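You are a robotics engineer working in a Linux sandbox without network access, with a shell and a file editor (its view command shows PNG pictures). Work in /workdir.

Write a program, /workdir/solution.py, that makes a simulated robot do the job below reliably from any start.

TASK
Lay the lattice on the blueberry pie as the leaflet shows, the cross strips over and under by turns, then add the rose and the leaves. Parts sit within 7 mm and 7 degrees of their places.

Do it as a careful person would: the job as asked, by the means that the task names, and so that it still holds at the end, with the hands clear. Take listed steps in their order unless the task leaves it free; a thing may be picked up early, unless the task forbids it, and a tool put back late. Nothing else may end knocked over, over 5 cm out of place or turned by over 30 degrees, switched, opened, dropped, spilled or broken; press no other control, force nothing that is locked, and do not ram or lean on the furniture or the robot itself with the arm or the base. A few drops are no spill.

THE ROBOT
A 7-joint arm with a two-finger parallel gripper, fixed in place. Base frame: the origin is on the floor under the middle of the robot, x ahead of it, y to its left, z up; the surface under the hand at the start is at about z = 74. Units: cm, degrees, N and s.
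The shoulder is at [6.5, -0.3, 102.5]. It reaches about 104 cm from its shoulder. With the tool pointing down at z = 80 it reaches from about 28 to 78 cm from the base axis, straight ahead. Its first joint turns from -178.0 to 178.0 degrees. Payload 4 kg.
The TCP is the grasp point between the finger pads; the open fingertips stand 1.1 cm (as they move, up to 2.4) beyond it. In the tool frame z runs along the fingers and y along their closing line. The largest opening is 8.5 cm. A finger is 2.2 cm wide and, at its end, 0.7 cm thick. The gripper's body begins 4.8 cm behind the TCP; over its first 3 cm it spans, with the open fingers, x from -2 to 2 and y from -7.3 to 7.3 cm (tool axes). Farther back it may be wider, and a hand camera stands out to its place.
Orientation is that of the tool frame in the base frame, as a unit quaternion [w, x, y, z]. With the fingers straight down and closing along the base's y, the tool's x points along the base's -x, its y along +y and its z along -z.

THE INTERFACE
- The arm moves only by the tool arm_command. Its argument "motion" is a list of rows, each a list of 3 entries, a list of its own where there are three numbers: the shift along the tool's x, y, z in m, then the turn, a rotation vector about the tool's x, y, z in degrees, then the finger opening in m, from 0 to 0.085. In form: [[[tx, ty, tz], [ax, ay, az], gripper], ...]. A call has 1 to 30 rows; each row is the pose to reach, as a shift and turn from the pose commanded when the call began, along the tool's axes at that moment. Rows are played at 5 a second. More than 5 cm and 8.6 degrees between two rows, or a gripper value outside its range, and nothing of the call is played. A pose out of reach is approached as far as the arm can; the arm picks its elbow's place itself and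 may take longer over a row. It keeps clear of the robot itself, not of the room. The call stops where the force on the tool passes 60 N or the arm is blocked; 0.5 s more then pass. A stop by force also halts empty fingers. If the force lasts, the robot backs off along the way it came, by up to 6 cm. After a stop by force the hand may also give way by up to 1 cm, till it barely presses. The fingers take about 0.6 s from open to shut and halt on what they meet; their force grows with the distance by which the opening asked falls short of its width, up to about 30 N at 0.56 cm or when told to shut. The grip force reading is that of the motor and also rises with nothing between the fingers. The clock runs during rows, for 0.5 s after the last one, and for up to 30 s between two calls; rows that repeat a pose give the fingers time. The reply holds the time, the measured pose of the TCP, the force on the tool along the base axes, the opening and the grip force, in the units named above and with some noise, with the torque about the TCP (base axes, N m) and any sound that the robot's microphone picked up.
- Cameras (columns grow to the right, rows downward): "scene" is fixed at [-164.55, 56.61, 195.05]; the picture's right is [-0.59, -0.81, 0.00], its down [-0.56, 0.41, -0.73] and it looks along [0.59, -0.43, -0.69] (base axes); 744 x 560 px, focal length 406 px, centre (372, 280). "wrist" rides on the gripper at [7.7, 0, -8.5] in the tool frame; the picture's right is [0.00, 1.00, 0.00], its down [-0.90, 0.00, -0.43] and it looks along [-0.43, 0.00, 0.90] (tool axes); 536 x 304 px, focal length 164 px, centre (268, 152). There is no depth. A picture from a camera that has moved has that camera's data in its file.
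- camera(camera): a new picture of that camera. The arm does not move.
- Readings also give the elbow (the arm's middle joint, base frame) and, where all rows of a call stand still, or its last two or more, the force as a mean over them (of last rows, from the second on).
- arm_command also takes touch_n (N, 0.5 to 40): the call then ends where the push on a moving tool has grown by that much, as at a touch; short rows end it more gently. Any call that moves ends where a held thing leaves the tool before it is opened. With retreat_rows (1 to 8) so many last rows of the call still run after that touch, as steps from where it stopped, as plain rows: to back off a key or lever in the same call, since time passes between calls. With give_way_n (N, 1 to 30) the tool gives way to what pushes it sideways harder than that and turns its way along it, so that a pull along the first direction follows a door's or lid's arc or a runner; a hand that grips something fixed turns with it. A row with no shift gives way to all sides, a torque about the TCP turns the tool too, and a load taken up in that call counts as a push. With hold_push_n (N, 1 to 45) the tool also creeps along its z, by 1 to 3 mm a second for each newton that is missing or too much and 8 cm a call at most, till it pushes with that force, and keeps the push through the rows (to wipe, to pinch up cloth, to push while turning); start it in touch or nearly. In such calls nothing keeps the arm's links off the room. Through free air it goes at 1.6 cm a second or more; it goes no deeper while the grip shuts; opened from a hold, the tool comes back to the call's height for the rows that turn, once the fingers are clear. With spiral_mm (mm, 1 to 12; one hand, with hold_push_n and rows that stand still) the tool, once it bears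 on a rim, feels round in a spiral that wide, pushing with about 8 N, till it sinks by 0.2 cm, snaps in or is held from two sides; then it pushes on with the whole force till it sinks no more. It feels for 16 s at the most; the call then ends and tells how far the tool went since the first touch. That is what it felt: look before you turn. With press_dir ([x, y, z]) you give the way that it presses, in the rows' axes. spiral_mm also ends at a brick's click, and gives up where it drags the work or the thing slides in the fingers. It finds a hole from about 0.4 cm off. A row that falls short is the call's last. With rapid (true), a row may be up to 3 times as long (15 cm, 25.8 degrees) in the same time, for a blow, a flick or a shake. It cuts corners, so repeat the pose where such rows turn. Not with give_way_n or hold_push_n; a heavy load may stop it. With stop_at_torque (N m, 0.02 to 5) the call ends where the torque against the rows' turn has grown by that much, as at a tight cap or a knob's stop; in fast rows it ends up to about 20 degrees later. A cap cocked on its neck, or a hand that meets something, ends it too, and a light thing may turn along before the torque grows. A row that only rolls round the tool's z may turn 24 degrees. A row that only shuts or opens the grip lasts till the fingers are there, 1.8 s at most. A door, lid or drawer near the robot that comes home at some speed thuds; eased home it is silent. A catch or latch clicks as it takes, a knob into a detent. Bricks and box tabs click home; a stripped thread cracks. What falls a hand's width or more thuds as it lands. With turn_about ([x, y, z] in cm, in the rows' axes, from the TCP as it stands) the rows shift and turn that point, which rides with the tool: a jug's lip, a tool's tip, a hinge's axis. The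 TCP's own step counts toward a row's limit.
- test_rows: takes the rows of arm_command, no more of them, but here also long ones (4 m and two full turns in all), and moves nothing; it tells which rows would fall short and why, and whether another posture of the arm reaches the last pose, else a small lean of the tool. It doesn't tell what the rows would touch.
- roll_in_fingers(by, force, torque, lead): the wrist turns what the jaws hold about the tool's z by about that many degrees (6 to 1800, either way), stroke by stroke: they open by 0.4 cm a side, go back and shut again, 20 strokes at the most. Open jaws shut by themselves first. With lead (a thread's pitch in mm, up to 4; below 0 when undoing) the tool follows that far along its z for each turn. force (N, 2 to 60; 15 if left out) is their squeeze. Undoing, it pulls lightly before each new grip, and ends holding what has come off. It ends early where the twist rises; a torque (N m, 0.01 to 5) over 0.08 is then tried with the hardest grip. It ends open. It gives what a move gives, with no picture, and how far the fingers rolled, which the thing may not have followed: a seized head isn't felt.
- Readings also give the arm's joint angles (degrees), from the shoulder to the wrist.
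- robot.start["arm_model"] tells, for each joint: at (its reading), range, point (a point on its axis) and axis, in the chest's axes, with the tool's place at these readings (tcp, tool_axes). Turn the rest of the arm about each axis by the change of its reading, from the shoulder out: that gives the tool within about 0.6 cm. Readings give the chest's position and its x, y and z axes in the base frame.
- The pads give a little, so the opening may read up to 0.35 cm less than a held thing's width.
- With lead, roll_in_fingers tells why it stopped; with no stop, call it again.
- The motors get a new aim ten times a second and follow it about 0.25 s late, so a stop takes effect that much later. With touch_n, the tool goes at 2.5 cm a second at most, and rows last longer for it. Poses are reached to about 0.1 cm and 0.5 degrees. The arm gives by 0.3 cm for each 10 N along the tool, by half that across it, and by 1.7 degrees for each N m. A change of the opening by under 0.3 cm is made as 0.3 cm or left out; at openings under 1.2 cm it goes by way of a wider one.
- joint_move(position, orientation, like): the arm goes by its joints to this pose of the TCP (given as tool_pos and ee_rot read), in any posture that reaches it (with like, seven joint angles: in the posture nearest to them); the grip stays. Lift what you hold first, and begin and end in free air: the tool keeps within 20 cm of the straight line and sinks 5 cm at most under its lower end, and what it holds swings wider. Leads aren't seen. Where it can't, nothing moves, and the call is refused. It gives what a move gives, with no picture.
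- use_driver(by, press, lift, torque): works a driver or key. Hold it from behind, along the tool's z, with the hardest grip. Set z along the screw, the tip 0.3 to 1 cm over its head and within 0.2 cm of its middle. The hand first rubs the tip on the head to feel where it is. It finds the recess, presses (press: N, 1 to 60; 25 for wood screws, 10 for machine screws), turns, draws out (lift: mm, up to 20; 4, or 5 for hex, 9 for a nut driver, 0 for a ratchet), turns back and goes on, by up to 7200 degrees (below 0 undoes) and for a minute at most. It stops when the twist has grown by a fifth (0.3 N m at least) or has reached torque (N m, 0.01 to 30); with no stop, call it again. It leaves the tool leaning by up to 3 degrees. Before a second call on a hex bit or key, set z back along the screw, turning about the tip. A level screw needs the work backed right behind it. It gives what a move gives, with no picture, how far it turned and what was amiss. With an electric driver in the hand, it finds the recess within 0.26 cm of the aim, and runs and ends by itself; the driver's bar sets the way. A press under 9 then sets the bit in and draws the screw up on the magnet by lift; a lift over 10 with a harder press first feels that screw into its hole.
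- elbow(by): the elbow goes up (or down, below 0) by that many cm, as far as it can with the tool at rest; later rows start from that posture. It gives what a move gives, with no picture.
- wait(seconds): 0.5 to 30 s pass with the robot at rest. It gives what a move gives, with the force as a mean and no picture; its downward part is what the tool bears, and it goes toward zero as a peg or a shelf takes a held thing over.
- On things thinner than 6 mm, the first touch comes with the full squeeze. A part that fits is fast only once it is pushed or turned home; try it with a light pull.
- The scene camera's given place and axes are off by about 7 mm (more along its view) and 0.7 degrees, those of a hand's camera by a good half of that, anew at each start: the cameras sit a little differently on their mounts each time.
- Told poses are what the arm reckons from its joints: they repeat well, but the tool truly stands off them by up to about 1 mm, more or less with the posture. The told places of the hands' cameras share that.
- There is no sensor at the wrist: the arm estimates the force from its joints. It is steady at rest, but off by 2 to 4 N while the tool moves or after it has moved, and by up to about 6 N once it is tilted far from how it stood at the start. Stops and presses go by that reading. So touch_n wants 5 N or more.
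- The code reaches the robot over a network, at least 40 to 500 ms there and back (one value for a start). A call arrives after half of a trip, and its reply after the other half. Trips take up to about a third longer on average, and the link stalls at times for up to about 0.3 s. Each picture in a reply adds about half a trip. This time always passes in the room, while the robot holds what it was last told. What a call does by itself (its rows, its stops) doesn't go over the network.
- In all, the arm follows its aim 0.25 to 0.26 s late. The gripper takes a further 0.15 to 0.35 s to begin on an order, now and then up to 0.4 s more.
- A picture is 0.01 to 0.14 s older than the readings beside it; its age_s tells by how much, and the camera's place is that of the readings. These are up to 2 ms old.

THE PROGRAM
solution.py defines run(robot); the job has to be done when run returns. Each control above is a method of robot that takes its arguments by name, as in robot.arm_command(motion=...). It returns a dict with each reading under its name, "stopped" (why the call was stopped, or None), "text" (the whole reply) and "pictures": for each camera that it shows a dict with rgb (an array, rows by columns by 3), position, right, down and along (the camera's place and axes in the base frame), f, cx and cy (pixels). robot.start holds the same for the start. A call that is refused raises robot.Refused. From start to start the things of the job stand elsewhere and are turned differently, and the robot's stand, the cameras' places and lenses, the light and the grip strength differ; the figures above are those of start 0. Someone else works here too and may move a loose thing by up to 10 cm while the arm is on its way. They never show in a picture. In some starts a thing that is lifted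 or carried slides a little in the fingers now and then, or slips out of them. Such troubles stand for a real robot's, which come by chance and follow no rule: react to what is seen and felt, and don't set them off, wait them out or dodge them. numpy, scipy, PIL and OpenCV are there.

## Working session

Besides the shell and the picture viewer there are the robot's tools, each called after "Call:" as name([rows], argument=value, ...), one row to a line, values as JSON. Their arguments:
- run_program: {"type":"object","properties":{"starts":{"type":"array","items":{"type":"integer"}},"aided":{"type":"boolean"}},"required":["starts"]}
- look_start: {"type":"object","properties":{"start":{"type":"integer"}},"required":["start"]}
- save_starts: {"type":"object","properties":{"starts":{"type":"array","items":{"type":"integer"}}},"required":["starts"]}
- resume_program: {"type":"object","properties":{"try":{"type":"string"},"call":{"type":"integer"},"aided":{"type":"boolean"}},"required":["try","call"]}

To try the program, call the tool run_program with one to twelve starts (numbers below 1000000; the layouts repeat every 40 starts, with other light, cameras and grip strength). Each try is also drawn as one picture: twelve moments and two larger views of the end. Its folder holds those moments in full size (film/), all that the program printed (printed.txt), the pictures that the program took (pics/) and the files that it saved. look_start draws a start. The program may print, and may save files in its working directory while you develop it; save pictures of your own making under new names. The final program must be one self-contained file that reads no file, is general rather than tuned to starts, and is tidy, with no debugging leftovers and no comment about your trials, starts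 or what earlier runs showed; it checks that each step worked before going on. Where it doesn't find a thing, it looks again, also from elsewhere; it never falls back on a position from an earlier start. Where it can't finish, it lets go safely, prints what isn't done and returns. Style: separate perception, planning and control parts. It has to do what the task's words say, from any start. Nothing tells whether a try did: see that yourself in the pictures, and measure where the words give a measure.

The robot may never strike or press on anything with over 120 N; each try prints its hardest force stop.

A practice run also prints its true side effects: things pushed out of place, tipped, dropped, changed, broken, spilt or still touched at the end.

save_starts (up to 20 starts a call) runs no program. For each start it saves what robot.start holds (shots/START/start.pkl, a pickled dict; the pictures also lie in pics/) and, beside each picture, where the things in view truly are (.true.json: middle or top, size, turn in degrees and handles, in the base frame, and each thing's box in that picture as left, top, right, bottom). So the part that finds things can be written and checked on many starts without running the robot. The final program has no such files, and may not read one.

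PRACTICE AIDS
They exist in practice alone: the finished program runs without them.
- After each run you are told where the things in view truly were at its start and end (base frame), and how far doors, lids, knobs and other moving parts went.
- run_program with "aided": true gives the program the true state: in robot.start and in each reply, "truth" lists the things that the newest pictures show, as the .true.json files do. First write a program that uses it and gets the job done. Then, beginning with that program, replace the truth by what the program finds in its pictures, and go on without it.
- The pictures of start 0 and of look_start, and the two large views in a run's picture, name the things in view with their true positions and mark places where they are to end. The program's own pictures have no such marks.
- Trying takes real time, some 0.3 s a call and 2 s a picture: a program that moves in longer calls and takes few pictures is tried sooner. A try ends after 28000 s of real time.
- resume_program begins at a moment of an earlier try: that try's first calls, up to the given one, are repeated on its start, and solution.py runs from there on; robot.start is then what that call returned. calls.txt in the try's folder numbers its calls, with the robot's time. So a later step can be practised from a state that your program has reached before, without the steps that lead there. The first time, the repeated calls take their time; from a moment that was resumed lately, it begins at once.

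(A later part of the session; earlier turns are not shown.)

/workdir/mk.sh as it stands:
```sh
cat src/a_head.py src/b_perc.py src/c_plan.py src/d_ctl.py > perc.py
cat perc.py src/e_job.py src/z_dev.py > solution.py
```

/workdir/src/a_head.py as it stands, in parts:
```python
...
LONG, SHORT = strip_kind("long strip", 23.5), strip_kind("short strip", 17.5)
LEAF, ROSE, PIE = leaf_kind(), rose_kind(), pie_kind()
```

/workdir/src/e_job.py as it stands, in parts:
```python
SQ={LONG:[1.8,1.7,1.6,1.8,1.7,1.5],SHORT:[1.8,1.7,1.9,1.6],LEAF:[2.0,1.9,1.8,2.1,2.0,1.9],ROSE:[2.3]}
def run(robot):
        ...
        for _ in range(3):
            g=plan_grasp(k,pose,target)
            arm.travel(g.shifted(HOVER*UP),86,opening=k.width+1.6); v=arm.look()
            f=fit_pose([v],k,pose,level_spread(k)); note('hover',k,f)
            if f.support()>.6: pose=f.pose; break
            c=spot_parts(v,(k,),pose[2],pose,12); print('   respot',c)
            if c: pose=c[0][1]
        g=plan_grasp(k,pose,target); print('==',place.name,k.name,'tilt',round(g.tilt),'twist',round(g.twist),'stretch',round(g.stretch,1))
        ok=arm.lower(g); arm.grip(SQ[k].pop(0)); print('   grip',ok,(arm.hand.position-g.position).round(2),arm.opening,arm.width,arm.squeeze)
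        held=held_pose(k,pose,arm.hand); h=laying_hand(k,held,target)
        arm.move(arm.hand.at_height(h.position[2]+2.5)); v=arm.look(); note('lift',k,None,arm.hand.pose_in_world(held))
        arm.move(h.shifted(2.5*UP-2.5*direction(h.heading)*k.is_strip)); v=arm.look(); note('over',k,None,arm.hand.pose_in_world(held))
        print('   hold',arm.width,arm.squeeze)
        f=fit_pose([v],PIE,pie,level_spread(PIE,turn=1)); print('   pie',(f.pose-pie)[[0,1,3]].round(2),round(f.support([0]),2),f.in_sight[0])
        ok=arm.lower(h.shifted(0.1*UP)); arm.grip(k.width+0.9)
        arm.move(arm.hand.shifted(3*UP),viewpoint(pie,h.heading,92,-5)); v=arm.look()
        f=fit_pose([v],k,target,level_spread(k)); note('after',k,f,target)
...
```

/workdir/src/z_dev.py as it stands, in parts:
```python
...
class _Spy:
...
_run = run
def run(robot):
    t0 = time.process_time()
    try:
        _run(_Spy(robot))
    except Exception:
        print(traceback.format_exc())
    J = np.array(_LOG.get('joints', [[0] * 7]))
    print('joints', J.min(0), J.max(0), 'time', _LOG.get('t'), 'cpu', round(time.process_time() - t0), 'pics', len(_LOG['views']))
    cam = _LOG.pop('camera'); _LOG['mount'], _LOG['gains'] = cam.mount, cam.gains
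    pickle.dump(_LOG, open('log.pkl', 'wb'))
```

Call:
run_program(starts=[1], aided=true)

```text
start 1: the program ran to its end; ended at 352 s after 239 calls; force stops 0; side effects: none; picture: runs/006_start1/film.png
truly, at the start (base frame, cm): short frozen strip middle [55.6, 13.8, 75.2], turned 44.0 degrees; long frozen strip middle [48.7, 21.0, 75.2], turned 44.0 degrees; short frozen strip middle [52.1, 17.4, 75.2], turned 44.0 degrees; short frozen strip middle [-1.1, 72.8, 75.2], turned 47.0 degrees; long frozen strip middle [45.2, 24.6, 75.2], turned 44.0 degrees; long frozen strip middle [41.8, 28.2, 75.2], turned 44.0 degrees; long frozen strip middle [6.2, 65.9, 75.2], turned 47.0 degrees; short frozen strip middle [2.5, 69.4, 75.2], turned 47.0 degrees; long frozen strip middle [9.8, 62.5, 75.2], turned 47.0 degrees; long frozen strip middle [13.5, 59.1, 75.2], turned 47.0 degrees; pastry leaf middle [12.3, 83.2, 75.2], turned -43.0 degrees; pastry leaf middle [17.7, 78.2, 75.2], turned -43.0 degrees; pastry leaf middle [23.1, 73.1, 75.2], turned -43.0 degrees; pastry leaf middle [55.7, 37.9, 75.2], turned -46.0 degrees; pastry leaf middle [60.8, 32.6, 75.2], turned -46.0 degrees; pastry leaf middle [65.9, 27.2, 75.2], turned -46.0 degrees
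truly, at the end (base frame, cm): short frozen strip middle [25.5, 42.0, 79.5], turned 135.0 degrees; long frozen strip middle [34.9, 45.0, 80.0], turned 45.0 degrees; short frozen strip middle [38.1, 41.9, 79.0], turned 45.0 degrees; short frozen strip middle [38.0, 54.3, 79.5], turned 135.0 degrees; long frozen strip middle [28.6, 45.0, 79.5], turned 135.0 degrees; long frozen strip middle [31.9, 48.2, 79.5], turned 135.0 degrees; long frozen strip middle [28.7, 51.2, 80.0], turned 45.0 degrees; short frozen strip middle [25.6, 54.4, 79.0], turned 45.0 degrees; long frozen strip middle [34.9, 51.2, 79.5], turned 135.0 degrees; long frozen strip middle [31.8, 48.1, 79.0], turned 45.0 degrees; pastry leaf middle [34.9, 45.1, 80.5], turned -45.0 degrees; pastry leaf middle [28.8, 51.3, 80.5], turned -45.0 degrees; pastry leaf middle [39.6, 49.5, 80.5], turned -169.0 degrees; pastry leaf middle [24.1, 46.6, 80.5], turned 11.0 degrees; pastry leaf middle [30.3, 40.4, 80.5], turned 79.0 degrees; pastry leaf middle [33.5, 56.0, 80.5], turned 79.0 degrees
0.16, 0.0] 0.2 tilt 0
   pie True [-0.02  0.03 -0.01] 0.66
   hover #57 leaf fit [23.06, 73.05, 75.5, 136.91, 0.0, 0.0] sup [28, 28]/[28, 28] | true-fit [0.01, -0.06, 0.0] 0.1 tilt 0
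== leaf leaf tilt -18 twist 60 stretch 70.8
   grip True [0.07 0.05 0.11] 1.8 2.01 5.6
   lift #58 leaf | true-exp [0.02, 0.09, 0.04] 0.2 tilt 0
   over #59 leaf | true-exp [-0.0, 0.07, -0.03] -0.3 tilt 0
   hold 2.01 5.7
   pie [ 0.06  0.05 -0.  ] 0.82 114
   after #60 leaf fit [39.6, 49.43, 80.8, 4.46, 0.0, 0.0] sup [25, 26]/[28, 28] | true-fit [0.01, 0.07, 0.0] 6.5 | true-exp [-0.01, -0.06, 0.0] -0.1 tilt 0
   pie True [-0.   -0.   -0.01] 0.61
   hover #61 leaf fit [65.89, 27.18, 75.5, 133.69, 0.0, 0.0] sup [28, 28]/[28, 28] | true-fit [0.0, -0.02, 0.0] 0.3 tilt 0
== leaf leaf tilt 0 twist -71 stretch 66.0
   grip True [ 0.01 -0.02  0.01] 2.1 2.11 3.1
   lift #62 leaf | true-exp [-0.02, -0.04, -0.01] 0.3 tilt 0
   over #63 leaf | true-exp [-0.09, 0.02, 0.04] -0.0 tilt 0
   hold 2.11 3.3
   pie [ 0.04  0.13 -0.09] 0.79 131
   after #64 leaf fit [33.54, 55.91, 80.8, 83.98, 0.0, 0.0] sup [27, 28]/[28, 28] | true-fit [0.09, 0.05, 0.0] -5.0 | true-exp [0.21, -0.07, 0.0] 0.5 tilt 0
   pie True [0.02 0.04 0.08] 0.58
   hover #65 leaf fit [60.77, 32.54, 75.5, 133.3, 0.0, 0.0] sup [28, 28]/[28, 28] | true-fit [0.02, -0.06, 0.0] 0.7 tilt 0
== leaf leaf tilt 0 twist -77 stretch 64.0
   grip True [0.02 0.03 0.01] 2.0 2.17 2.9
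   lift #66 leaf | true-exp [0.07, -0.11, 0.05] 0.7 tilt 0
   over #67 leaf | true-exp [-0.16, -0.02, -0.02] 0.4 tilt 0
   hold 2.17 2.5
   pie [ 0.05  0.   -0.22] 0.47 131
   after #68 leaf fit [30.23, 40.39, 80.8, 265.89, 0.0, 0.0] sup [18, 28]/[28, 28] | true-fit [-0.01, 0.07, 0.0] -6.9 | true-exp [-0.15, 0.04, 0.0] 0.5 tilt 0
   pie True [-0.01  0.05  0.14] 0.58
   hover #69 leaf fit [55.66, 37.9, 75.5, 133.73, 0.0, 0.0] sup [28, 28]/[28, 28] | true-fit [-0.03, -0.03, 0.0] 0.3 tilt 0
== leaf leaf tilt 0 twist -84 stretch 62.8
   grip True [-0.03  0.04  0.  ] 1.9 2.05 4.1
   lift #70 leaf | true-exp [-0.03, -0.03, -0.02] 0.3 tilt 0
   over #71 leaf | true-exp [0.01, -0.02, -0.03] 0.1 tilt 0
   hold 2.08 4.6
   pie [-0.01 -0.08  0.1 ] 0.44 132
   after #72 leaf fit [24.1, 46.58, 80.8, 183.86, 0.0, 0.0] sup [26, 20]/[28, 28] | true-fit [-0.01, -0.01, 0.0] 7.1 | true-exp [-0.09, -0.08, 0.0] -0.1 tilt 0
   pie True [ 0.01  0.   -0.04] 0.6
joints [   3.5   31.1  -60.4   22.5  -11.3   30.7 -103.9] [ 98.6  85.8  25.9 110.8  26.   84.1  85.8] time 351.9 cpu 13 pics 73
```

```bash
cd /workdir; d=$(ls -d runs/* | tail -1); echo $d; sed -e 's/np.float64//g' $d/printed.txt | sed -E 's/fit \[[^]]*\] sup/sup/' | cut -c1-200 | head -90
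```

```text
runs/006_start1
[('short strip', (1.0)), ('short strip', (1.0)), ('short strip', (1.0)), ('long strip', (1.0)), ('long strip', (1.0)), ('long strip', (1.0)), ('long strip', (1.0)), ('long strip', (1.0)), ('short stri
mount [-0.52 -0.09  0.08  0.29 -0.26  0.23] pie [ 31.81  48.04  78.8  134.8    0.     0.  ]
blob [ 38.6 -11.   -3.5]
blob [ 23.8 -11.5  -3.5]
blob [ 31.3 -11.3  -3.5]
blob [-31.5  -9.6  -3.5]
blob [-38.9  -9.3  -3.5]
blob [-24.   -9.7  -3.5]
blob [ 7.3 16.7 -3.5]
   hover #5 long strip sup [85, 85, 10, 10]/[85, 85, 10, 10] | true-fit [0.06, 0.06, 0.0] 0.5 tilt 0
== bottom strip long strip tilt 0 twist -35 stretch 61.1
   grip True [-0.03 -0.02  0.08] 1.8 1.92 3.2
   lift #6 long strip | true-exp [-0.04, -0.05, 0.04] -0.5 tilt 0
   over #7 long strip | true-exp [0.02, -0.06, 0.03] 0.3 tilt 0
   hold 1.92 3.1
   pie [0.04 0.03 0.01] 0.95 151
   after #8 long strip sup [80, 79, 6, 9]/[85, 85, 10, 10] | true-fit [-0.06, -0.02, 0.0] 0.5 | true-exp [-0.04, -0.05, 0.0] 0.2 tilt 0
   pie True [0.01 0.02 0.04] 0.98
   hover #9 short strip sup [63, 63, 10, 10]/[63, 63, 10, 10] | true-fit [0.12, 0.06, 0.0] 0.6 tilt 0
== bottom strip short strip tilt 0 twist 23 stretch 49.5
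   grip True [-0.    0.01  0.01] 1.8 1.95 3.0
   lift #10 short strip | true-exp [-0.14, -0.05, -0.01] -0.3 tilt 0
   over #11 short strip | true-exp [-0.05, -0.06, -0.04] -0.1 tilt 1
   hold 1.95 3.1
   pie [0.08 0.03 0.27] 0.79 160
   after #12 short strip sup [0, 34, 1, 9]/[0, 63, 1, 10] | true-fit [-0.12, -0.03, 0.0] 0.5 | true-exp [-0.14, -0.01, 0.0] 0.2 tilt 0
   pie True [0.   0.   0.06] 0.94
   hover #13 short strip sup [63, 63, 10, 10]/[63, 63, 10, 10] | true-fit [0.09, 0.12, 0.0] 0.4 tilt 0
== bottom strip short strip tilt 0 twist -46 stretch 69.6
   grip True [-0.06 -0.03  0.01] 1.7 1.89 4.3
   lift #14 short strip | true-exp [-0.04, -0.09, -0.04] 0.4 tilt 0
   over #15 short strip | true-exp [-0.14, -0.11, 0.0] -0.0 tilt 0
   hold 1.92 3.9
   pie [ 0.    0.04 -0.11] 0.75 160
   after #16 short strip sup [38, 0, 10, 9]/[63, 0, 10, 10] | true-fit [0.01, -0.08, 0.0] 0.3 | true-exp [-0.08, -0.09, 0.0] 0.2 tilt 0
   pie True [ 0.    0.01 -0.  ] 0.9
   hover #17 long strip sup [85, 82, 10, 10]/[85, 85, 10, 10] | true-fit [0.09, -0.02, 0.0] 0.6 tilt 0
== cross strip long strip tilt 0 twist 5 stretch 47.5
   grip True [0.09 0.   0.09] 1.7 1.89 4.4
   lift #18 long strip | true-exp [-0.06, -0.04, 0.03] 0.6 tilt 0
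   over #19 long strip | true-exp [-0.12, 0.05, -0.02] 0.4 tilt 0
   hold 1.89 4.3
   pie [-0.01  0.02 -0.03] 0.87 167
   after #20 long strip sup [61, 68, 10, 0]/[85, 85, 10, 10] | true-fit [-0.63, -0.08, 0.0] -0.0 | true-exp [0.05, -0.18, 0.0] 0.2 tilt 0
   pie True [-0.02  0.01 -0.03] 0.94
   hover #21 long strip sup [85, 85, 10, 10]/[85, 85, 10, 10] | true-fit [0.02, 0.09, 0.0] 0.5 tilt 0
== cross strip long strip tilt 0 twist -39 stretch 64.1
   grip True [0.06 0.01 0.02] 1.6 1.83 5.4
   lift #22 long strip | true-exp [-0.04, 0.01, -0.06] -0.5 tilt 0
   over #23 long strip | true-exp [-0.06, 0.01, 0.0] -0.5 tilt 0
   hold 1.83 5.1
   pie [-0.02  0.07  0.02] 0.84 159
   after #24 long strip sup [42, 63, 10, 1]/[57, 64, 10, 1] | true-fit [0.07, 0.03, 0.0] 0.7 | true-exp [0.07, -0.02, 0.0] 0.2 tilt 0
   pie True [-0.01  0.04 -0.07] 0.92
   hover #25 long strip sup [85, 85, 10, 10]/[85, 85, 10, 10] | true-fit [0.05, 0.07, 0.0] 0.6 tilt 0
== cross strip long strip tilt 0 twist 11 stretch 48.2
   grip True [-0.04  0.05  0.  ] 1.8 1.92 2.9
   lift #26 long strip | true-exp [-0.13, -0.11, 0.01] -0.4 tilt 0
   over #27 long strip | true-exp [-0.1, -0.06, 0.04] 0.0 tilt 0
   hold 1.92 2.7
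   pie [-0.03 -0.01 -0.18] 0.82 158
   after #28 long strip sup [47, 52, 10, 0]/[56, 61, 10, 0] | true-fit [0.05, 0.02, 0.0] 0.3 | true-exp [0.11, 0.02, 0.0] 0.2 tilt 0
   pie True [-0.01  0.03  0.  ] 0.9
   hover #29 short strip sup [63, 62, 10, 10]/[63, 63, 10, 10] | true-fit [0.04, 0.06, 0.0] 0.4 tilt 0
== cross strip short strip tilt -9 twist -49 stretch 70.1
   grip True [-0.    0.06 -0.03] 1.9 2.01 1.9
   lift #30 short strip | true-exp [-0.02, -0.06, -0.02] 0.4 tilt 0
   over #31 short strip | true-exp [-0.11, -0.01, 0.01] 0.5 tilt 0
   hold 2.01 2.1
   pie [-0.03  0.09 -0.07] 0.71 155
   after #32 short strip sup [30, 0, 7, 0]/[62, 0, 10, 0] | true-fit [0.13, -0.06, 0.0] 0.1 | true-exp [0.08, -0.01, 0.0] 0.2 tilt 0
   pie True [-0.01  0.02 -0.04] 0.86
   hover #33 short strip sup [63, 63, 10, 10]/[63, 63, 10, 10] | true-fit [0.17, 0.04, 0.0] 0.6 tilt 0
== cross strip short strip tilt 0 twist 28 stretch 51.7
   grip True [-0.03 -0.02  0.05] 1.6 1.83 6.0
   lift #34 short strip | true-exp [-0.07, 0.02, -0.03] -0.4 tilt 0
   over #35 short strip | true-exp [-0.08, 0.06, -0.02] 0.3 tilt 0
   hold 1.83 5.9
   pie [-0.04 -0.02 -0.02] 0.64 160
   after #36 short strip sup [0, 34, 7, 0]/[0, 63, 10, 0] | true-fit [0.05, 0.03, 0.0] 0.6 | true-exp [0.16, -0.07, 0.0] 0.2 tilt 0
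   pie True [ 0.01  0.04 -0.05] 0.8
   hover #37 long strip sup [85, 85, 10, 10]/[85, 85, 10, 10] | true-fit [0.12, -0.0, 0.0] 0.5 tilt 0
== top strip long strip tilt 0 twist 17 stretch 49.4
   grip True [0.02 0.03 0.06] 1.7 1.89 3.6
   lift #38 long strip | true-exp [-0.1, -0.0, -0.02] -0.5 tilt 0
   over #39 long strip | true-exp [-0.01, -0.03, 0.03] 0.3 tilt 0
   hold 1.89 4.5
   pie [0.06 0.04 0.17] 0.63 162
   after #40 long strip sup [61, 34, 3, 10]/[65, 56, 3, 10] | true-fit [-0.05, -0.11, 0.0] 0.5 | true-exp [-0.05, -0.07, 0.0] 0.2 tilt 0
   pie True [0.01 0.   0.02] 0.65
```

```bash
cd /workdir; python3 - <<'E'
s=open('src/z_dev.py').read()
s=s.replace("""    try:
        _run(_Spy(robot))
    except Exception:
        print(traceback.format_exc())
""","""    import contextlib
    with open('log.txt', 'w') as f, contextlib.redirect_stdout(f):
        try:
            _run(_Spy(robot))
        except Exception:
            print(traceback.format_exc())
""")
open('src/z_dev.py','w').write(s)
s=open('src/e_job.py').read()
s=s.replace("SQ={LONG:[1.8,1.7,1.6,1.8,1.7,1.5],SHORT:[1.8,1.7,1.9,1.6],LEAF:[2.0,1.9,1.8,2.1,2.0,1.9],ROSE:[2.3]}","SQ={LONG:1.65,SHORT:1.65,LEAF:1.85,ROSE:2.4}").replace("SQ[k].pop(0)","SQ[k]")
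open('src/e_job.py','w').write(s)
E
grep -A5 "== rose" runs/006_start1/printed.txt | cut -c1-180; grep -E "grip|hold" runs/006_start1/printed.txt | sed -n 19,26p; sh mk.sh
```

```text
== rose rose tilt 0 twist 0 stretch 42.4
   grip True [-0.01  0.02  0.05] 2.3 2.51 5.7
   lift #46 rose | true-exp [-0.18, -0.07, -0.03] 0.0 tilt 0
   over #47 rose | true-exp [-0.2, -0.04, 0.02] 0.0 tilt 0
   hold 2.51 5.3
   pie [-0.    0.    0.02] 0.52 162
   grip True [-0.05 -0.08  0.03] 1.5 1.77 9.0
   hold 1.77 8.5
   grip True [-0.01  0.02  0.05] 2.3 2.51 5.7
   hold 2.51 5.3
   grip True [0.01 0.03 0.08] 2.0 2.11 2.6
   hold 2.11 2.4
   grip True [0.03 0.02 0.09] 1.9 2.08 3.6
   hold 2.08 3.7
```

Call:
run_program(starts=[0,2,3,4,6,7,8,9], aided=true)

```text
start 0: the program ran to its end; ended at 334 s after 239 calls; force stops 0; side effects: lat under0 broken; lat under2 broken; lat cross0 broken; lat cross1 broken; lat cross4 broken; lat over3 broken; picture: runs/007_start0/film.png
truly, at the start (base frame, cm): short frozen strip middle [58.1, 16.9, 75.2], turned 41.0 degrees; long frozen strip middle [51.6, 24.4, 75.2], turned 41.0 degrees; short frozen strip middle [54.9, 20.7, 75.2], turned 41.0 degrees; short frozen strip middle [-0.9, 71.9, 75.2], turned 45.0 degrees; long frozen strip middle [48.3, 28.2, 75.2], turned 41.0 degrees; long frozen strip middle [45.0, 31.9, 75.2], turned 41.0 degrees; long frozen strip middle [6.2, 64.8, 75.2], turned 45.0 degrees; short frozen strip middle [2.6, 68.4, 75.2], turned 45.0 degrees; long frozen strip middle [9.7, 61.3, 75.2], turned 45.0 degrees; long frozen strip middle [13.3, 57.8, 75.2], turned 45.0 degrees; pastry leaf middle [12.7, 82.0, 75.2], turned -45.0 degrees; pastry leaf middle [18.0, 76.8, 75.2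], turned -45.0 degrees; pastry leaf middle [23.3, 71.6, 75.2], turned -45.0 degrees; pastry leaf middle [59.3, 41.1, 75.2], turned -49.0 degrees; pastry leaf middle [64.2, 35.5, 75.2], turned -49.0 degrees; pastry leaf middle [69.1, 29.9, 75.2], turned -49.0 degrees
truly, at the end (base frame, cm): short frozen strip middle [38.4, 54.7, 79.3], turned 135.0 degrees; long frozen strip middle [51.4, 24.3, 75.2], turned 41.0 degrees; short frozen strip middle [38.1, 41.8, 79.0], turned 45.0 degrees; short frozen strip middle [-0.8, 71.8, 75.2], turned 46.0 degrees; long frozen strip middle [48.1, 28.0, 75.2], turned 41.0 degrees; long frozen strip middle [31.9, 48.1, 79.5], turned 135.0 degrees; long frozen strip middle [28.7, 51.2, 80.1], turned 45.0 degrees; short frozen strip middle [25.7, 54.3, 79.0], turned 45.0 degrees; long frozen strip middle [28.7, 44.9, 79.5], turned 135.0 degrees; long frozen strip middle [13.3, 57.8, 75.2], turned 45.0 degrees; pastry leaf middle [12.8, 82.0, 75.2], turned -45.0 degrees; pastry leaf middle [17.9, 76.5, 75.2], turned -44.0 degrees; pastry leaf middle [39.7, 49.5, 79.0], turned -168.0 degrees; pastry leaf middle [30.2, 40.0, 79.6], turned 76.0 degrees; pastry leaf middle [33.4, 55.7, 80.6], turned 76.0 degrees; pastry rose middle [31.9, 48.1, 80.5], turned -75.0 degrees
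joints [   5.9   25.2  -58.2   22.2  -10.7   23.1 -104.2] [ 96.6  83.3  25.3 121.5  26.1  84.8  84.1] time 333.8 cpu 15 pics 73

start 2: the program ran to its end; ended at 342 s after 240 calls; force stops 0; side effects: lat under0 broken; lat under4 broken; lat cross1 broken; lat cross2 broken; lat cross3 broken; lat cross4 broken; picture: runs/007_start2/film.png
truly, at the start (base frame, cm): short frozen strip middle [44.4, -35.1, 75.2], turned 3.0 degrees; long frozen strip middle [43.9, -25.1, 75.2], turned 3.0 degrees; short frozen strip middle [44.2, -30.1, 75.2], turned 3.0 degrees; short frozen strip middle [41.4, 46.6, 75.2], turned 1.0 degrees; long frozen strip middle [43.7, -20.1, 75.2], turned 3.0 degrees; long frozen strip middle [43.5, -15.1, 75.2], turned 3.0 degrees; long frozen strip middle [41.6, 36.6, 75.2], turned 1.0 degrees; short frozen strip middle [41.5, 41.6, 75.2], turned 1.0 degrees; long frozen strip middle [41.7, 31.6, 75.2], turned 1.0 degrees; long frozen strip middle [41.8, 26.6, 75.2], turned 1.0 degrees; pastry leaf middle [58.3, 44.3, 75.2], turned -89.0 degrees; pastry leaf middle [58.4, 37.0, 75.2], turned -89.0 degrees; pastry leaf middle [58.6, 29.6, 75.2], turned -89.0 degrees; pastry leaf middle [60.4, -16.9, 75.2], turned -87.0 degrees; pastry leaf middle [60.7, -24.3, 75.2], turned -87.0 degrees; pastry leaf middle [61.1, -31.7, 75.2], turned -87.0 degrees
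truly, at the end (base frame, cm): short frozen strip middle [44.4, -35.0, 75.2], turned 3.0 degrees; long frozen strip middle [43.8, -25.0, 75.2], turned 3.0 degrees; short frozen strip middle [46.5, -2.3, 79.0], turned 0.0 degrees; short frozen strip middle [55.3, 6.6, 79.3], turned 90.0 degrees; long frozen strip middle [42.1, 6.5, 79.3], turned 90.0 degrees; long frozen strip middle [43.2, -15.0, 75.2], turned 3.0 degrees; long frozen strip middle [41.6, 36.5, 75.2], turned 1.0 degrees; short frozen strip middle [41.5, 41.6, 75.2], turned 1.0 degrees; long frozen strip middle [50.9, 6.6, 79.3], turned 90.0 degrees; long frozen strip middle [41.8, 26.6, 75.2], turned 2.0 degrees; pastry leaf middle [58.2, 44.3, 75.2], turned -90.0 degrees; pastry leaf middle [58.4, 36.9, 75.2], turned -90.0 degrees; pastry leaf middle [58.6, 29.5, 75.2], turned -90.0 degrees; pastry leaf middle [60.5, -16.9, 75.2], turned -87.0 degrees; pastry leaf middle [39.7, 2.1, 79.5], turned 34.0 degrees; pastry leaf middle [61.1, -31.7, 75.2], turned -86.0 degrees
joints [ -45.5   12.7  -52.    35.7  -26.2   11.2 -122.8] [ 56.3  69.5  33.5 142.2  32.   82.7  75.6] time 341.9 cpu 15 pics 73

start 3: the program ran to its end; ended at 416 s after 239 calls; force stops 0; side effects: lat under0 broken; lat cross2 broken; lat over3 broken; lat leaf0 broken; lat leaf1 broken; lat leaf2 broken; picture: runs/007_start3/film.png
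truly, at the start (base frame, cm): short frozen strip middle [41.2, -30.6, 75.2], turned -1.0 degrees; long frozen strip middle [41.4, -20.6, 75.2], turned -1.0 degrees; short frozen strip middle [41.3, -25.6, 75.2], turned -1.0 degrees; short frozen strip middle [40.0, 52.8, 75.2], turned 1.0 degrees; long frozen strip middle [41.4, -15.6, 75.2], turned -1.0 degrees; long frozen strip middle [41.5, -10.6, 75.2], turned -1.0 degrees; long frozen strip middle [40.2, 42.8, 75.2], turned 1.0 degrees; short frozen strip middle [40.1, 47.8, 75.2], turned 1.0 degrees; long frozen strip middle [40.4, 37.8, 75.2], turned 1.0 degrees; long frozen strip middle [40.5, 32.8, 75.2], turned 1.0 degrees; pastry leaf middle [56.8, 50.7, 75.2], turned -89.0 degrees; pastry leaf middle [57.0, 43.3, 75.2], turned -89.0 degrees; pastry leaf middle [57.2, 35.9, 75.2], turned -89.0 degrees; pastry leaf middle [58.3, -13.4, 75.2], turned -91.0 degrees; pastry leaf middle [58.2, -20.8, 75.2], turned -91.0 degrees; pastry leaf middle [58.0, -28.2, 75.2], turned -91.0 degrees
truly, at the end (base frame, cm): short frozen strip middle [41.2, -30.5, 75.2], turned -1.0 degrees; long frozen strip middle [47.1, 7.5, 80.0], turned -16.0 degrees; short frozen strip middle [46.6, 2.9, 79.0], turned -1.0 degrees; short frozen strip middle [55.5, 11.6, 79.5], turned 89.0 degrees; long frozen strip middle [42.3, 11.8, 79.5], turned 89.0 degrees; long frozen strip middle [41.5, -10.5, 75.2], turned -1.0 degrees; long frozen strip middle [46.8, 15.6, 80.0], turned -3.0 degrees; short frozen strip middle [47.0, 20.5, 79.0], turned -1.0 degrees; long frozen strip middle [51.2, 11.6, 79.5], turned 89.0 degrees; long frozen strip middle [40.5, 32.9, 75.2], turned 1.0 degrees; pastry leaf middle [56.9, 50.7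, 75.2], turned -88.0 degrees; pastry leaf middle [46.5, 16.0, 80.5], turned -89.0 degrees; pastry leaf middle [57.1, 35.9, 75.2], turned -89.0 degrees; pastry leaf middle [58.3, -13.5, 75.2], turned -91.0 degrees; pastry leaf middle [39.8, 7.2, 79.9], turned 30.0 degrees; pastry leaf middle [58.1, -28.3, 75.2], turned -91.0 degrees
joints [ -40.7   14.2  -48.5   28.6  -11.7   15.2 -132.7] [ 59.7  72.8  36.3 142.4  33.3  82.5  68.1] time 414.8 cpu 15 pics 73

start 4: the program ran to its end; ended at 323 s after 241 calls; force stops 0; side effects: lat leaf0 broken; lat leaf1 broken; lat leaf2 broken; lat leaf3 broken; picture: runs/007_start4/film.png
truly, at the start (base frame, cm): short frozen strip middle [67.3, 9.6, 75.2], turned 45.0 degrees; long frozen strip middle [60.2, 16.7, 75.2], turned 45.0 degrees; short frozen strip middle [63.7, 13.2, 75.2], turned 45.0 degrees; short frozen strip middle [6.5, 67.3, 75.2], turned 45.0 degrees; long frozen strip middle [56.7, 20.2, 75.2], turned 45.0 degrees; long frozen strip middle [53.1, 23.8, 75.2], turned 45.0 degrees; long frozen strip middle [13.5, 60.2, 75.2], turned 45.0 degrees; short frozen strip middle [10.0, 63.8, 75.2], turned 45.0 degrees; long frozen strip middle [17.0, 56.7, 75.2], turned 45.0 degrees; long frozen strip middle [20.6, 53.1, 75.2], turned 45.0 degrees; pastry leaf middle [20.2, 77.3, 75.2], turned -45.0 degrees; pastry leaf middle [25.4, 72.1, 75.2], turned -45.0 degrees; pastry leaf middle [30.6, 66.8, 75.2], turned -45.0 degrees; pastry leaf middle [66.9, 33.8, 75.2], turned -45.0 degrees; pastry leaf middle [72.1, 28.6, 75.2], turned -45.0 degrees; pastry leaf middle [77.3, 23.3, 75.2], turned -45.0 degrees
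truly, at the end (base frame, cm): short frozen strip middle [32.7, 34.9, 79.5], turned 135.0 degrees; long frozen strip middle [42.0, 38.0, 80.0], turned 45.0 degrees; short frozen strip middle [45.2, 34.9, 79.0], turned 45.0 degrees; short frozen strip middle [45.1, 47.4, 79.5], turned 136.0 degrees; long frozen strip middle [35.8, 38.0, 79.5], turned 135.0 degrees; long frozen strip middle [38.9, 41.1, 79.5], turned 135.0 degrees; long frozen strip middle [35.7, 44.3, 80.0], turned 46.0 degrees; short frozen strip middle [32.7, 47.3, 79.0], turned 46.0 degrees; long frozen strip middle [41.9, 44.2, 79.5], turned 135.0 degrees; long frozen strip middle [38.8, 41.1, 79.0], turned 45.0 degrees; pastry leaf middle [19.1, 76.5, 75.0], turned -49.0 degrees; pastry leaf middle [46.5, 42.8, 80.5], turned -168.0 degrees; pastry leaf middle [32.4, 68.8, 74.5], turned -41.0 degrees; pastry leaf middle [40.5, 49.0, 80.5], turned 78.0 degrees; pastry leaf middle [35.7, 44.3, 80.5], turned 135.0 degrees; pastry rose middle [38.9, 41.2, 80.5], turned 105.0 degrees
joints [  7.   23.2 -47.9  24.8 -13.   21.  -91.8] [ 90.7  78.4  36.5 124.   24.   85.2  96.4] time 322.9 cpu 15 pics 73

start 6: the program ran to its end; ended at 327 s after 242 calls; force stops 0; side effects: none; picture: runs/007_start6/film.png
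truly, at the start (base frame, cm): short frozen strip middle [39.8, -39.6, 75.2], turned -1.0 degrees; long frozen strip middle [40.0, -29.6, 75.2], turned -1.0 degrees; short frozen strip middle [39.9, -34.6, 75.2], turned -1.0 degrees; short frozen strip middle [44.2, 42.0, 75.2], turned 1.0 degrees; long frozen strip middle [40.1, -24.6, 75.2], turned -1.0 degrees; long frozen strip middle [40.2, -19.6, 75.2], turned -1.0 degrees; long frozen strip middle [44.4, 32.0, 75.2], turned 1.0 degrees; short frozen strip middle [44.3, 37.0, 75.2], turned 1.0 degrees; long frozen strip middle [44.4, 27.0, 75.2], turned 1.0 degrees; long frozen strip middle [44.5, 22.0, 75.2], turned 1.0 degrees; pastry leaf middle [61.0, 39.6, 75.2], turned -89.0 degrees; pastry leaf middle [61.1, 32.2, 75.2], turned -89.0 degrees; pastry leaf middle [61.3, 24.8, 75.2], turned -89.0 degrees; pastry leaf middle [57.0, -22.5, 75.2], turned -91.0 degrees; pastry leaf middle [56.8, -29.9, 75.2], turned -91.0 degrees; pastry leaf middle [56.7, -37.3, 75.2], turned -91.0 degrees
truly, at the end (base frame, cm): short frozen strip middle [37.8, 1.5, 79.5], turned 91.0 degrees; long frozen strip middle [46.6, -3.0, 80.0], turned 1.0 degrees; short frozen strip middle [46.6, -7.2, 79.0], turned 0.0 degrees; short frozen strip middle [55.3, 1.6, 79.5], turned 90.0 degrees; long frozen strip middle [42.1, 1.5, 79.5], turned 90.0 degrees; long frozen strip middle [46.4, 1.5, 79.5], turned 90.0 degrees; long frozen strip middle [46.5, 6.0, 80.0], turned 0.0 degrees; short frozen strip middle [46.5, 10.3, 79.0], turned 0.0 degrees; long frozen strip middle [51.0, 1.5, 79.5], turned 91.0 degrees; long frozen strip middle [46.5, 1.5, 79.0], turned 0.0 degrees; pastry leaf middle [46.6, -2.9, 80.5], turned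 89.0 degrees; pastry leaf middle [46.5, 6.0, 80.5], turned -91.0 degrees; pastry leaf middle [53.1, 5.9, 80.5], turned -148.0 degrees; pastry leaf middle [39.9, 5.9, 80.5], turned -33.0 degrees; pastry leaf middle [40.0, -2.9, 80.5], turned 34.0 degrees; pastry leaf middle [53.2, -2.8, 80.5], turned -34.0 degrees
joints [ -53.2   12.1  -51.4   39.   -28.4   10.6 -106.6] [ 50.   68.5  35.8 142.   36.7  80.5  81.2] time 327.1 cpu 15 pics 73

start 7: the program ran to its end; ended at 381 s after 239 calls; force stops 0; side effects: none; picture: runs/007_start7/film.png
truly, at the start (base frame, cm): short frozen strip middle [58.2, 8.8, 75.2], turned 45.0 degrees; long frozen strip middle [51.1, 15.8, 75.2], turned 45.0 degrees; short frozen strip middle [54.6, 12.3, 75.2], turned 45.0 degrees; short frozen strip middle [1.4, 67.7, 75.2], turned 43.0 degrees; long frozen strip middle [47.5, 19.4, 75.2], turned 45.0 degrees; long frozen strip middle [44.0, 22.9, 75.2], turned 45.0 degrees; long frozen strip middle [8.3, 60.4, 75.2], turned 43.0 degrees; short frozen strip middle [4.9, 64.0, 75.2], turned 43.0 degrees; long frozen strip middle [11.8, 56.8, 75.2], turned 43.0 degrees; long frozen strip middle [15.2, 53.2, 75.2], turned 43.0 degrees; pastry leaf middle [15.4, 77.3, 75.2], turned -47.0 degrees; pastry leaf middle [20.5, 72.0, 75.2], turned -47.0 degrees; pastry leaf middle [25.6, 66.6, 75.2], turned -47.0 degrees; pastry leaf middle [57.6, 33.0, 75.2], turned -45.0 degrees; pastry leaf middle [62.9, 27.8, 75.2], turned -45.0 degrees; pastry leaf middle [68.1, 22.6, 75.2], turned -45.0 degrees
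truly, at the end (base frame, cm): short frozen strip middle [25.5, 34.8, 79.5], turned 135.0 degrees; long frozen strip middle [34.9, 37.9, 80.0], turned 44.0 degrees; short frozen strip middle [38.0, 34.8, 79.0], turned 45.0 degrees; short frozen strip middle [38.0, 47.1, 79.5], turned 135.0 degrees; long frozen strip middle [28.7, 37.8, 79.5], turned 135.0 degrees; long frozen strip middle [31.8, 41.0, 79.5], turned 134.0 degrees; long frozen strip middle [28.7, 44.2, 80.0], turned 44.0 degrees; short frozen strip middle [25.7, 47.3, 79.0], turned 45.0 degrees; long frozen strip middle [34.9, 44.2, 79.5], turned 134.0 degrees; long frozen strip middle [31.9, 41.0, 79.0], turned 44.0 degrees; pastry leaf middle [34.9, 37.9, 80.5], turned -44.0 degrees; pastry leaf middle [28.7, 44.1, 80.5], turned -43.0 degrees; pastry leaf middle [39.7, 42.5, 80.5], turned -168.0 degrees; pastry leaf middle [24.0, 39.5, 80.5], turned 10.0 degrees; pastry leaf middle [30.2, 33.2, 80.5], turned 77.0 degrees; pastry leaf middle [33.5, 48.7, 80.5], turned 77.0 degrees
joints [   3.7   17.4  -52.    23.1   -4.9   12.3 -104.7] [ 91.6  76.5  21.7 136.2  30.7  86.4  77.2] time 380.4 cpu 14 pics 73

start 8: the program ran to its end; ended at 336 s after 239 calls; force stops 0; side effects: none; picture: runs/007_start8/film.png
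truly, at the start (base frame, cm): short frozen strip middle [42.3, -25.6, 75.2], turned -2.0 degrees; long frozen strip middle [42.7, -15.6, 75.2], turned -2.0 degrees; short frozen strip middle [42.5, -20.6, 75.2], turned -2.0 degrees; short frozen strip middle [41.2, 56.7, 75.2], turned 0.0 degrees; long frozen strip middle [42.9, -10.6, 75.2], turned -2.0 degrees; long frozen strip middle [43.1, -5.6, 75.2], turned -2.0 degrees; long frozen strip middle [41.2, 46.7, 75.2], turned 0.0 degrees; short frozen strip middle [41.2, 51.7, 75.2], turned 0.0 degrees; long frozen strip middle [41.2, 41.7, 75.2], turned 0.0 degrees; long frozen strip middle [41.2, 36.7, 75.2], turned 0.0 degrees; pastry leaf middle [58.0, 54.1, 75.2], turned -90.0 degrees; pastry leaf middle [58.0, 46.7, 75.2], turned -90.0 degrees; pastry leaf middle [58.0, 39.3, 75.2], turned -90.0 degrees; pastry leaf middle [59.8, -8.9, 75.2], turned -92.0 degrees; pastry leaf middle [59.5, -16.3, 75.2], turned -92.0 degrees; pastry leaf middle [59.2, -23.7, 75.2], turned -92.0 degrees
truly, at the end (base frame, cm): short frozen strip middle [37.7, 16.5, 79.5], turned 90.0 degrees; long frozen strip middle [46.5, 12.1, 80.0], turned 0.0 degrees; short frozen strip middle [46.6, 7.8, 79.0], turned 0.0 degrees; short frozen strip middle [55.3, 16.5, 79.5], turned 90.0 degrees; long frozen strip middle [42.2, 16.4, 79.5], turned 90.0 degrees; long frozen strip middle [46.5, 16.5, 79.5], turned 90.0 degrees; long frozen strip middle [46.5, 20.9, 80.0], turned 0.0 degrees; short frozen strip middle [46.5, 25.3, 79.0], turned 0.0 degrees; long frozen strip middle [50.9, 16.5, 79.5], turned 90.0 degrees; long frozen strip middle [46.5, 16.5, 79.0], turned 0.0 degrees; pastry leaf middle [46.5, 12.1, 80.5],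 turned -89.0 degrees; pastry leaf middle [46.5, 21.0, 80.5], turned -89.0 degrees; pastry leaf middle [53.1, 12.1, 80.5], turned 146.0 degrees; pastry leaf middle [39.9, 20.9, 80.5], turned -35.0 degrees; pastry leaf middle [39.9, 12.2, 80.5], turned 30.0 degrees; pastry rose middle [46.5, 16.6, 80.5], turned 148.0 degrees
joints [ -43.3   14.   -42.6   24.8  -14.8    9.  -117.3] [ 55.5  73.7  18.4 141.9  30.3  86.4  65.2] time 336.2 cpu 14 pics 73

start 9: the program ran to its end; ended at 394 s after 240 calls; force stops 0; side effects: none; picture: runs/007_start9/film.png
truly, at the start (base frame, cm): short frozen strip middle [44.1, -24.8, 75.2], turned 2.0 degrees; long frozen strip middle [43.8, -14.8, 75.2], turned 2.0 degrees; short frozen strip middle [43.9, -19.8, 75.2], turned 2.0 degrees; short frozen strip middle [45.1, 57.6, 75.2], turned 2.0 degrees; long frozen strip middle [43.6, -9.8, 75.2], turned 2.0 degrees; long frozen strip middle [43.5, -4.8, 75.2], turned 2.0 degrees; long frozen strip middle [45.4, 47.6, 75.2], turned 2.0 degrees; short frozen strip middle [45.3, 52.6, 75.2], turned 2.0 degrees; long frozen strip middle [45.5, 42.6, 75.2], turned 2.0 degrees; long frozen strip middle [45.7, 37.6, 75.2], turned 2.0 degrees; pastry leaf middle [62.0, 55.5, 75.2], turned -88.0 degrees; pastry leaf middle [62.2, 48.1, 75.2], turned -88.0 degrees; pastry leaf middle [62.4, 40.7, 75.2], turned -88.0 degrees; pastry leaf middle [60.3, -6.9, 75.2], turned -88.0 degrees; pastry leaf middle [60.6, -14.3, 75.2], turned -88.0 degrees; pastry leaf middle [60.8, -21.7, 75.2], turned -88.0 degrees
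truly, at the end (base frame, cm): short frozen strip middle [44.1, -24.9, 75.2], turned 5.0 degrees; long frozen strip middle [51.5, 12.1, 80.0], turned 0.0 degrees; short frozen strip middle [51.6, 7.7, 79.0], turned 0.0 degrees; short frozen strip middle [60.3, 16.4, 79.5], turned 90.0 degrees; long frozen strip middle [47.2, 16.5, 79.5], turned 90.0 degrees; long frozen strip middle [51.6, 16.5, 79.5], turned 90.0 degrees; long frozen strip middle [51.6, 20.9, 80.0], turned 0.0 degrees; short frozen strip middle [51.5, 25.2, 79.0], turned 0.0 degrees; long frozen strip middle [55.9, 16.5, 79.5], turned 90.0 degrees; long frozen strip middle [51.5, 16.4, 79.0], turned 0.0 degrees; pastry leaf middle [51.6, 12.2, 80.5], turned -90.0 degrees; pastry leaf middle [51.6, 20.9, 80.5], turned -91.0 degrees; pastry leaf middle [58.2, 11.9, 80.5], turned 147.0 degrees; pastry leaf middle [50.2, 10.2, 80.6], turned -67.0 degrees; pastry leaf middle [44.8, 12.0, 80.5], turned 32.0 degrees; pastry leaf middle [58.1, 21.0, 80.5], turned 32.0 degrees
joints [ -38.    18.1  -49.5   25.8   -7.    12.8 -109.6] [ 54.8  77.2  24.3 135.4  30.4  86.1  74.2] time 393.5 cpu 14 pics 73
```

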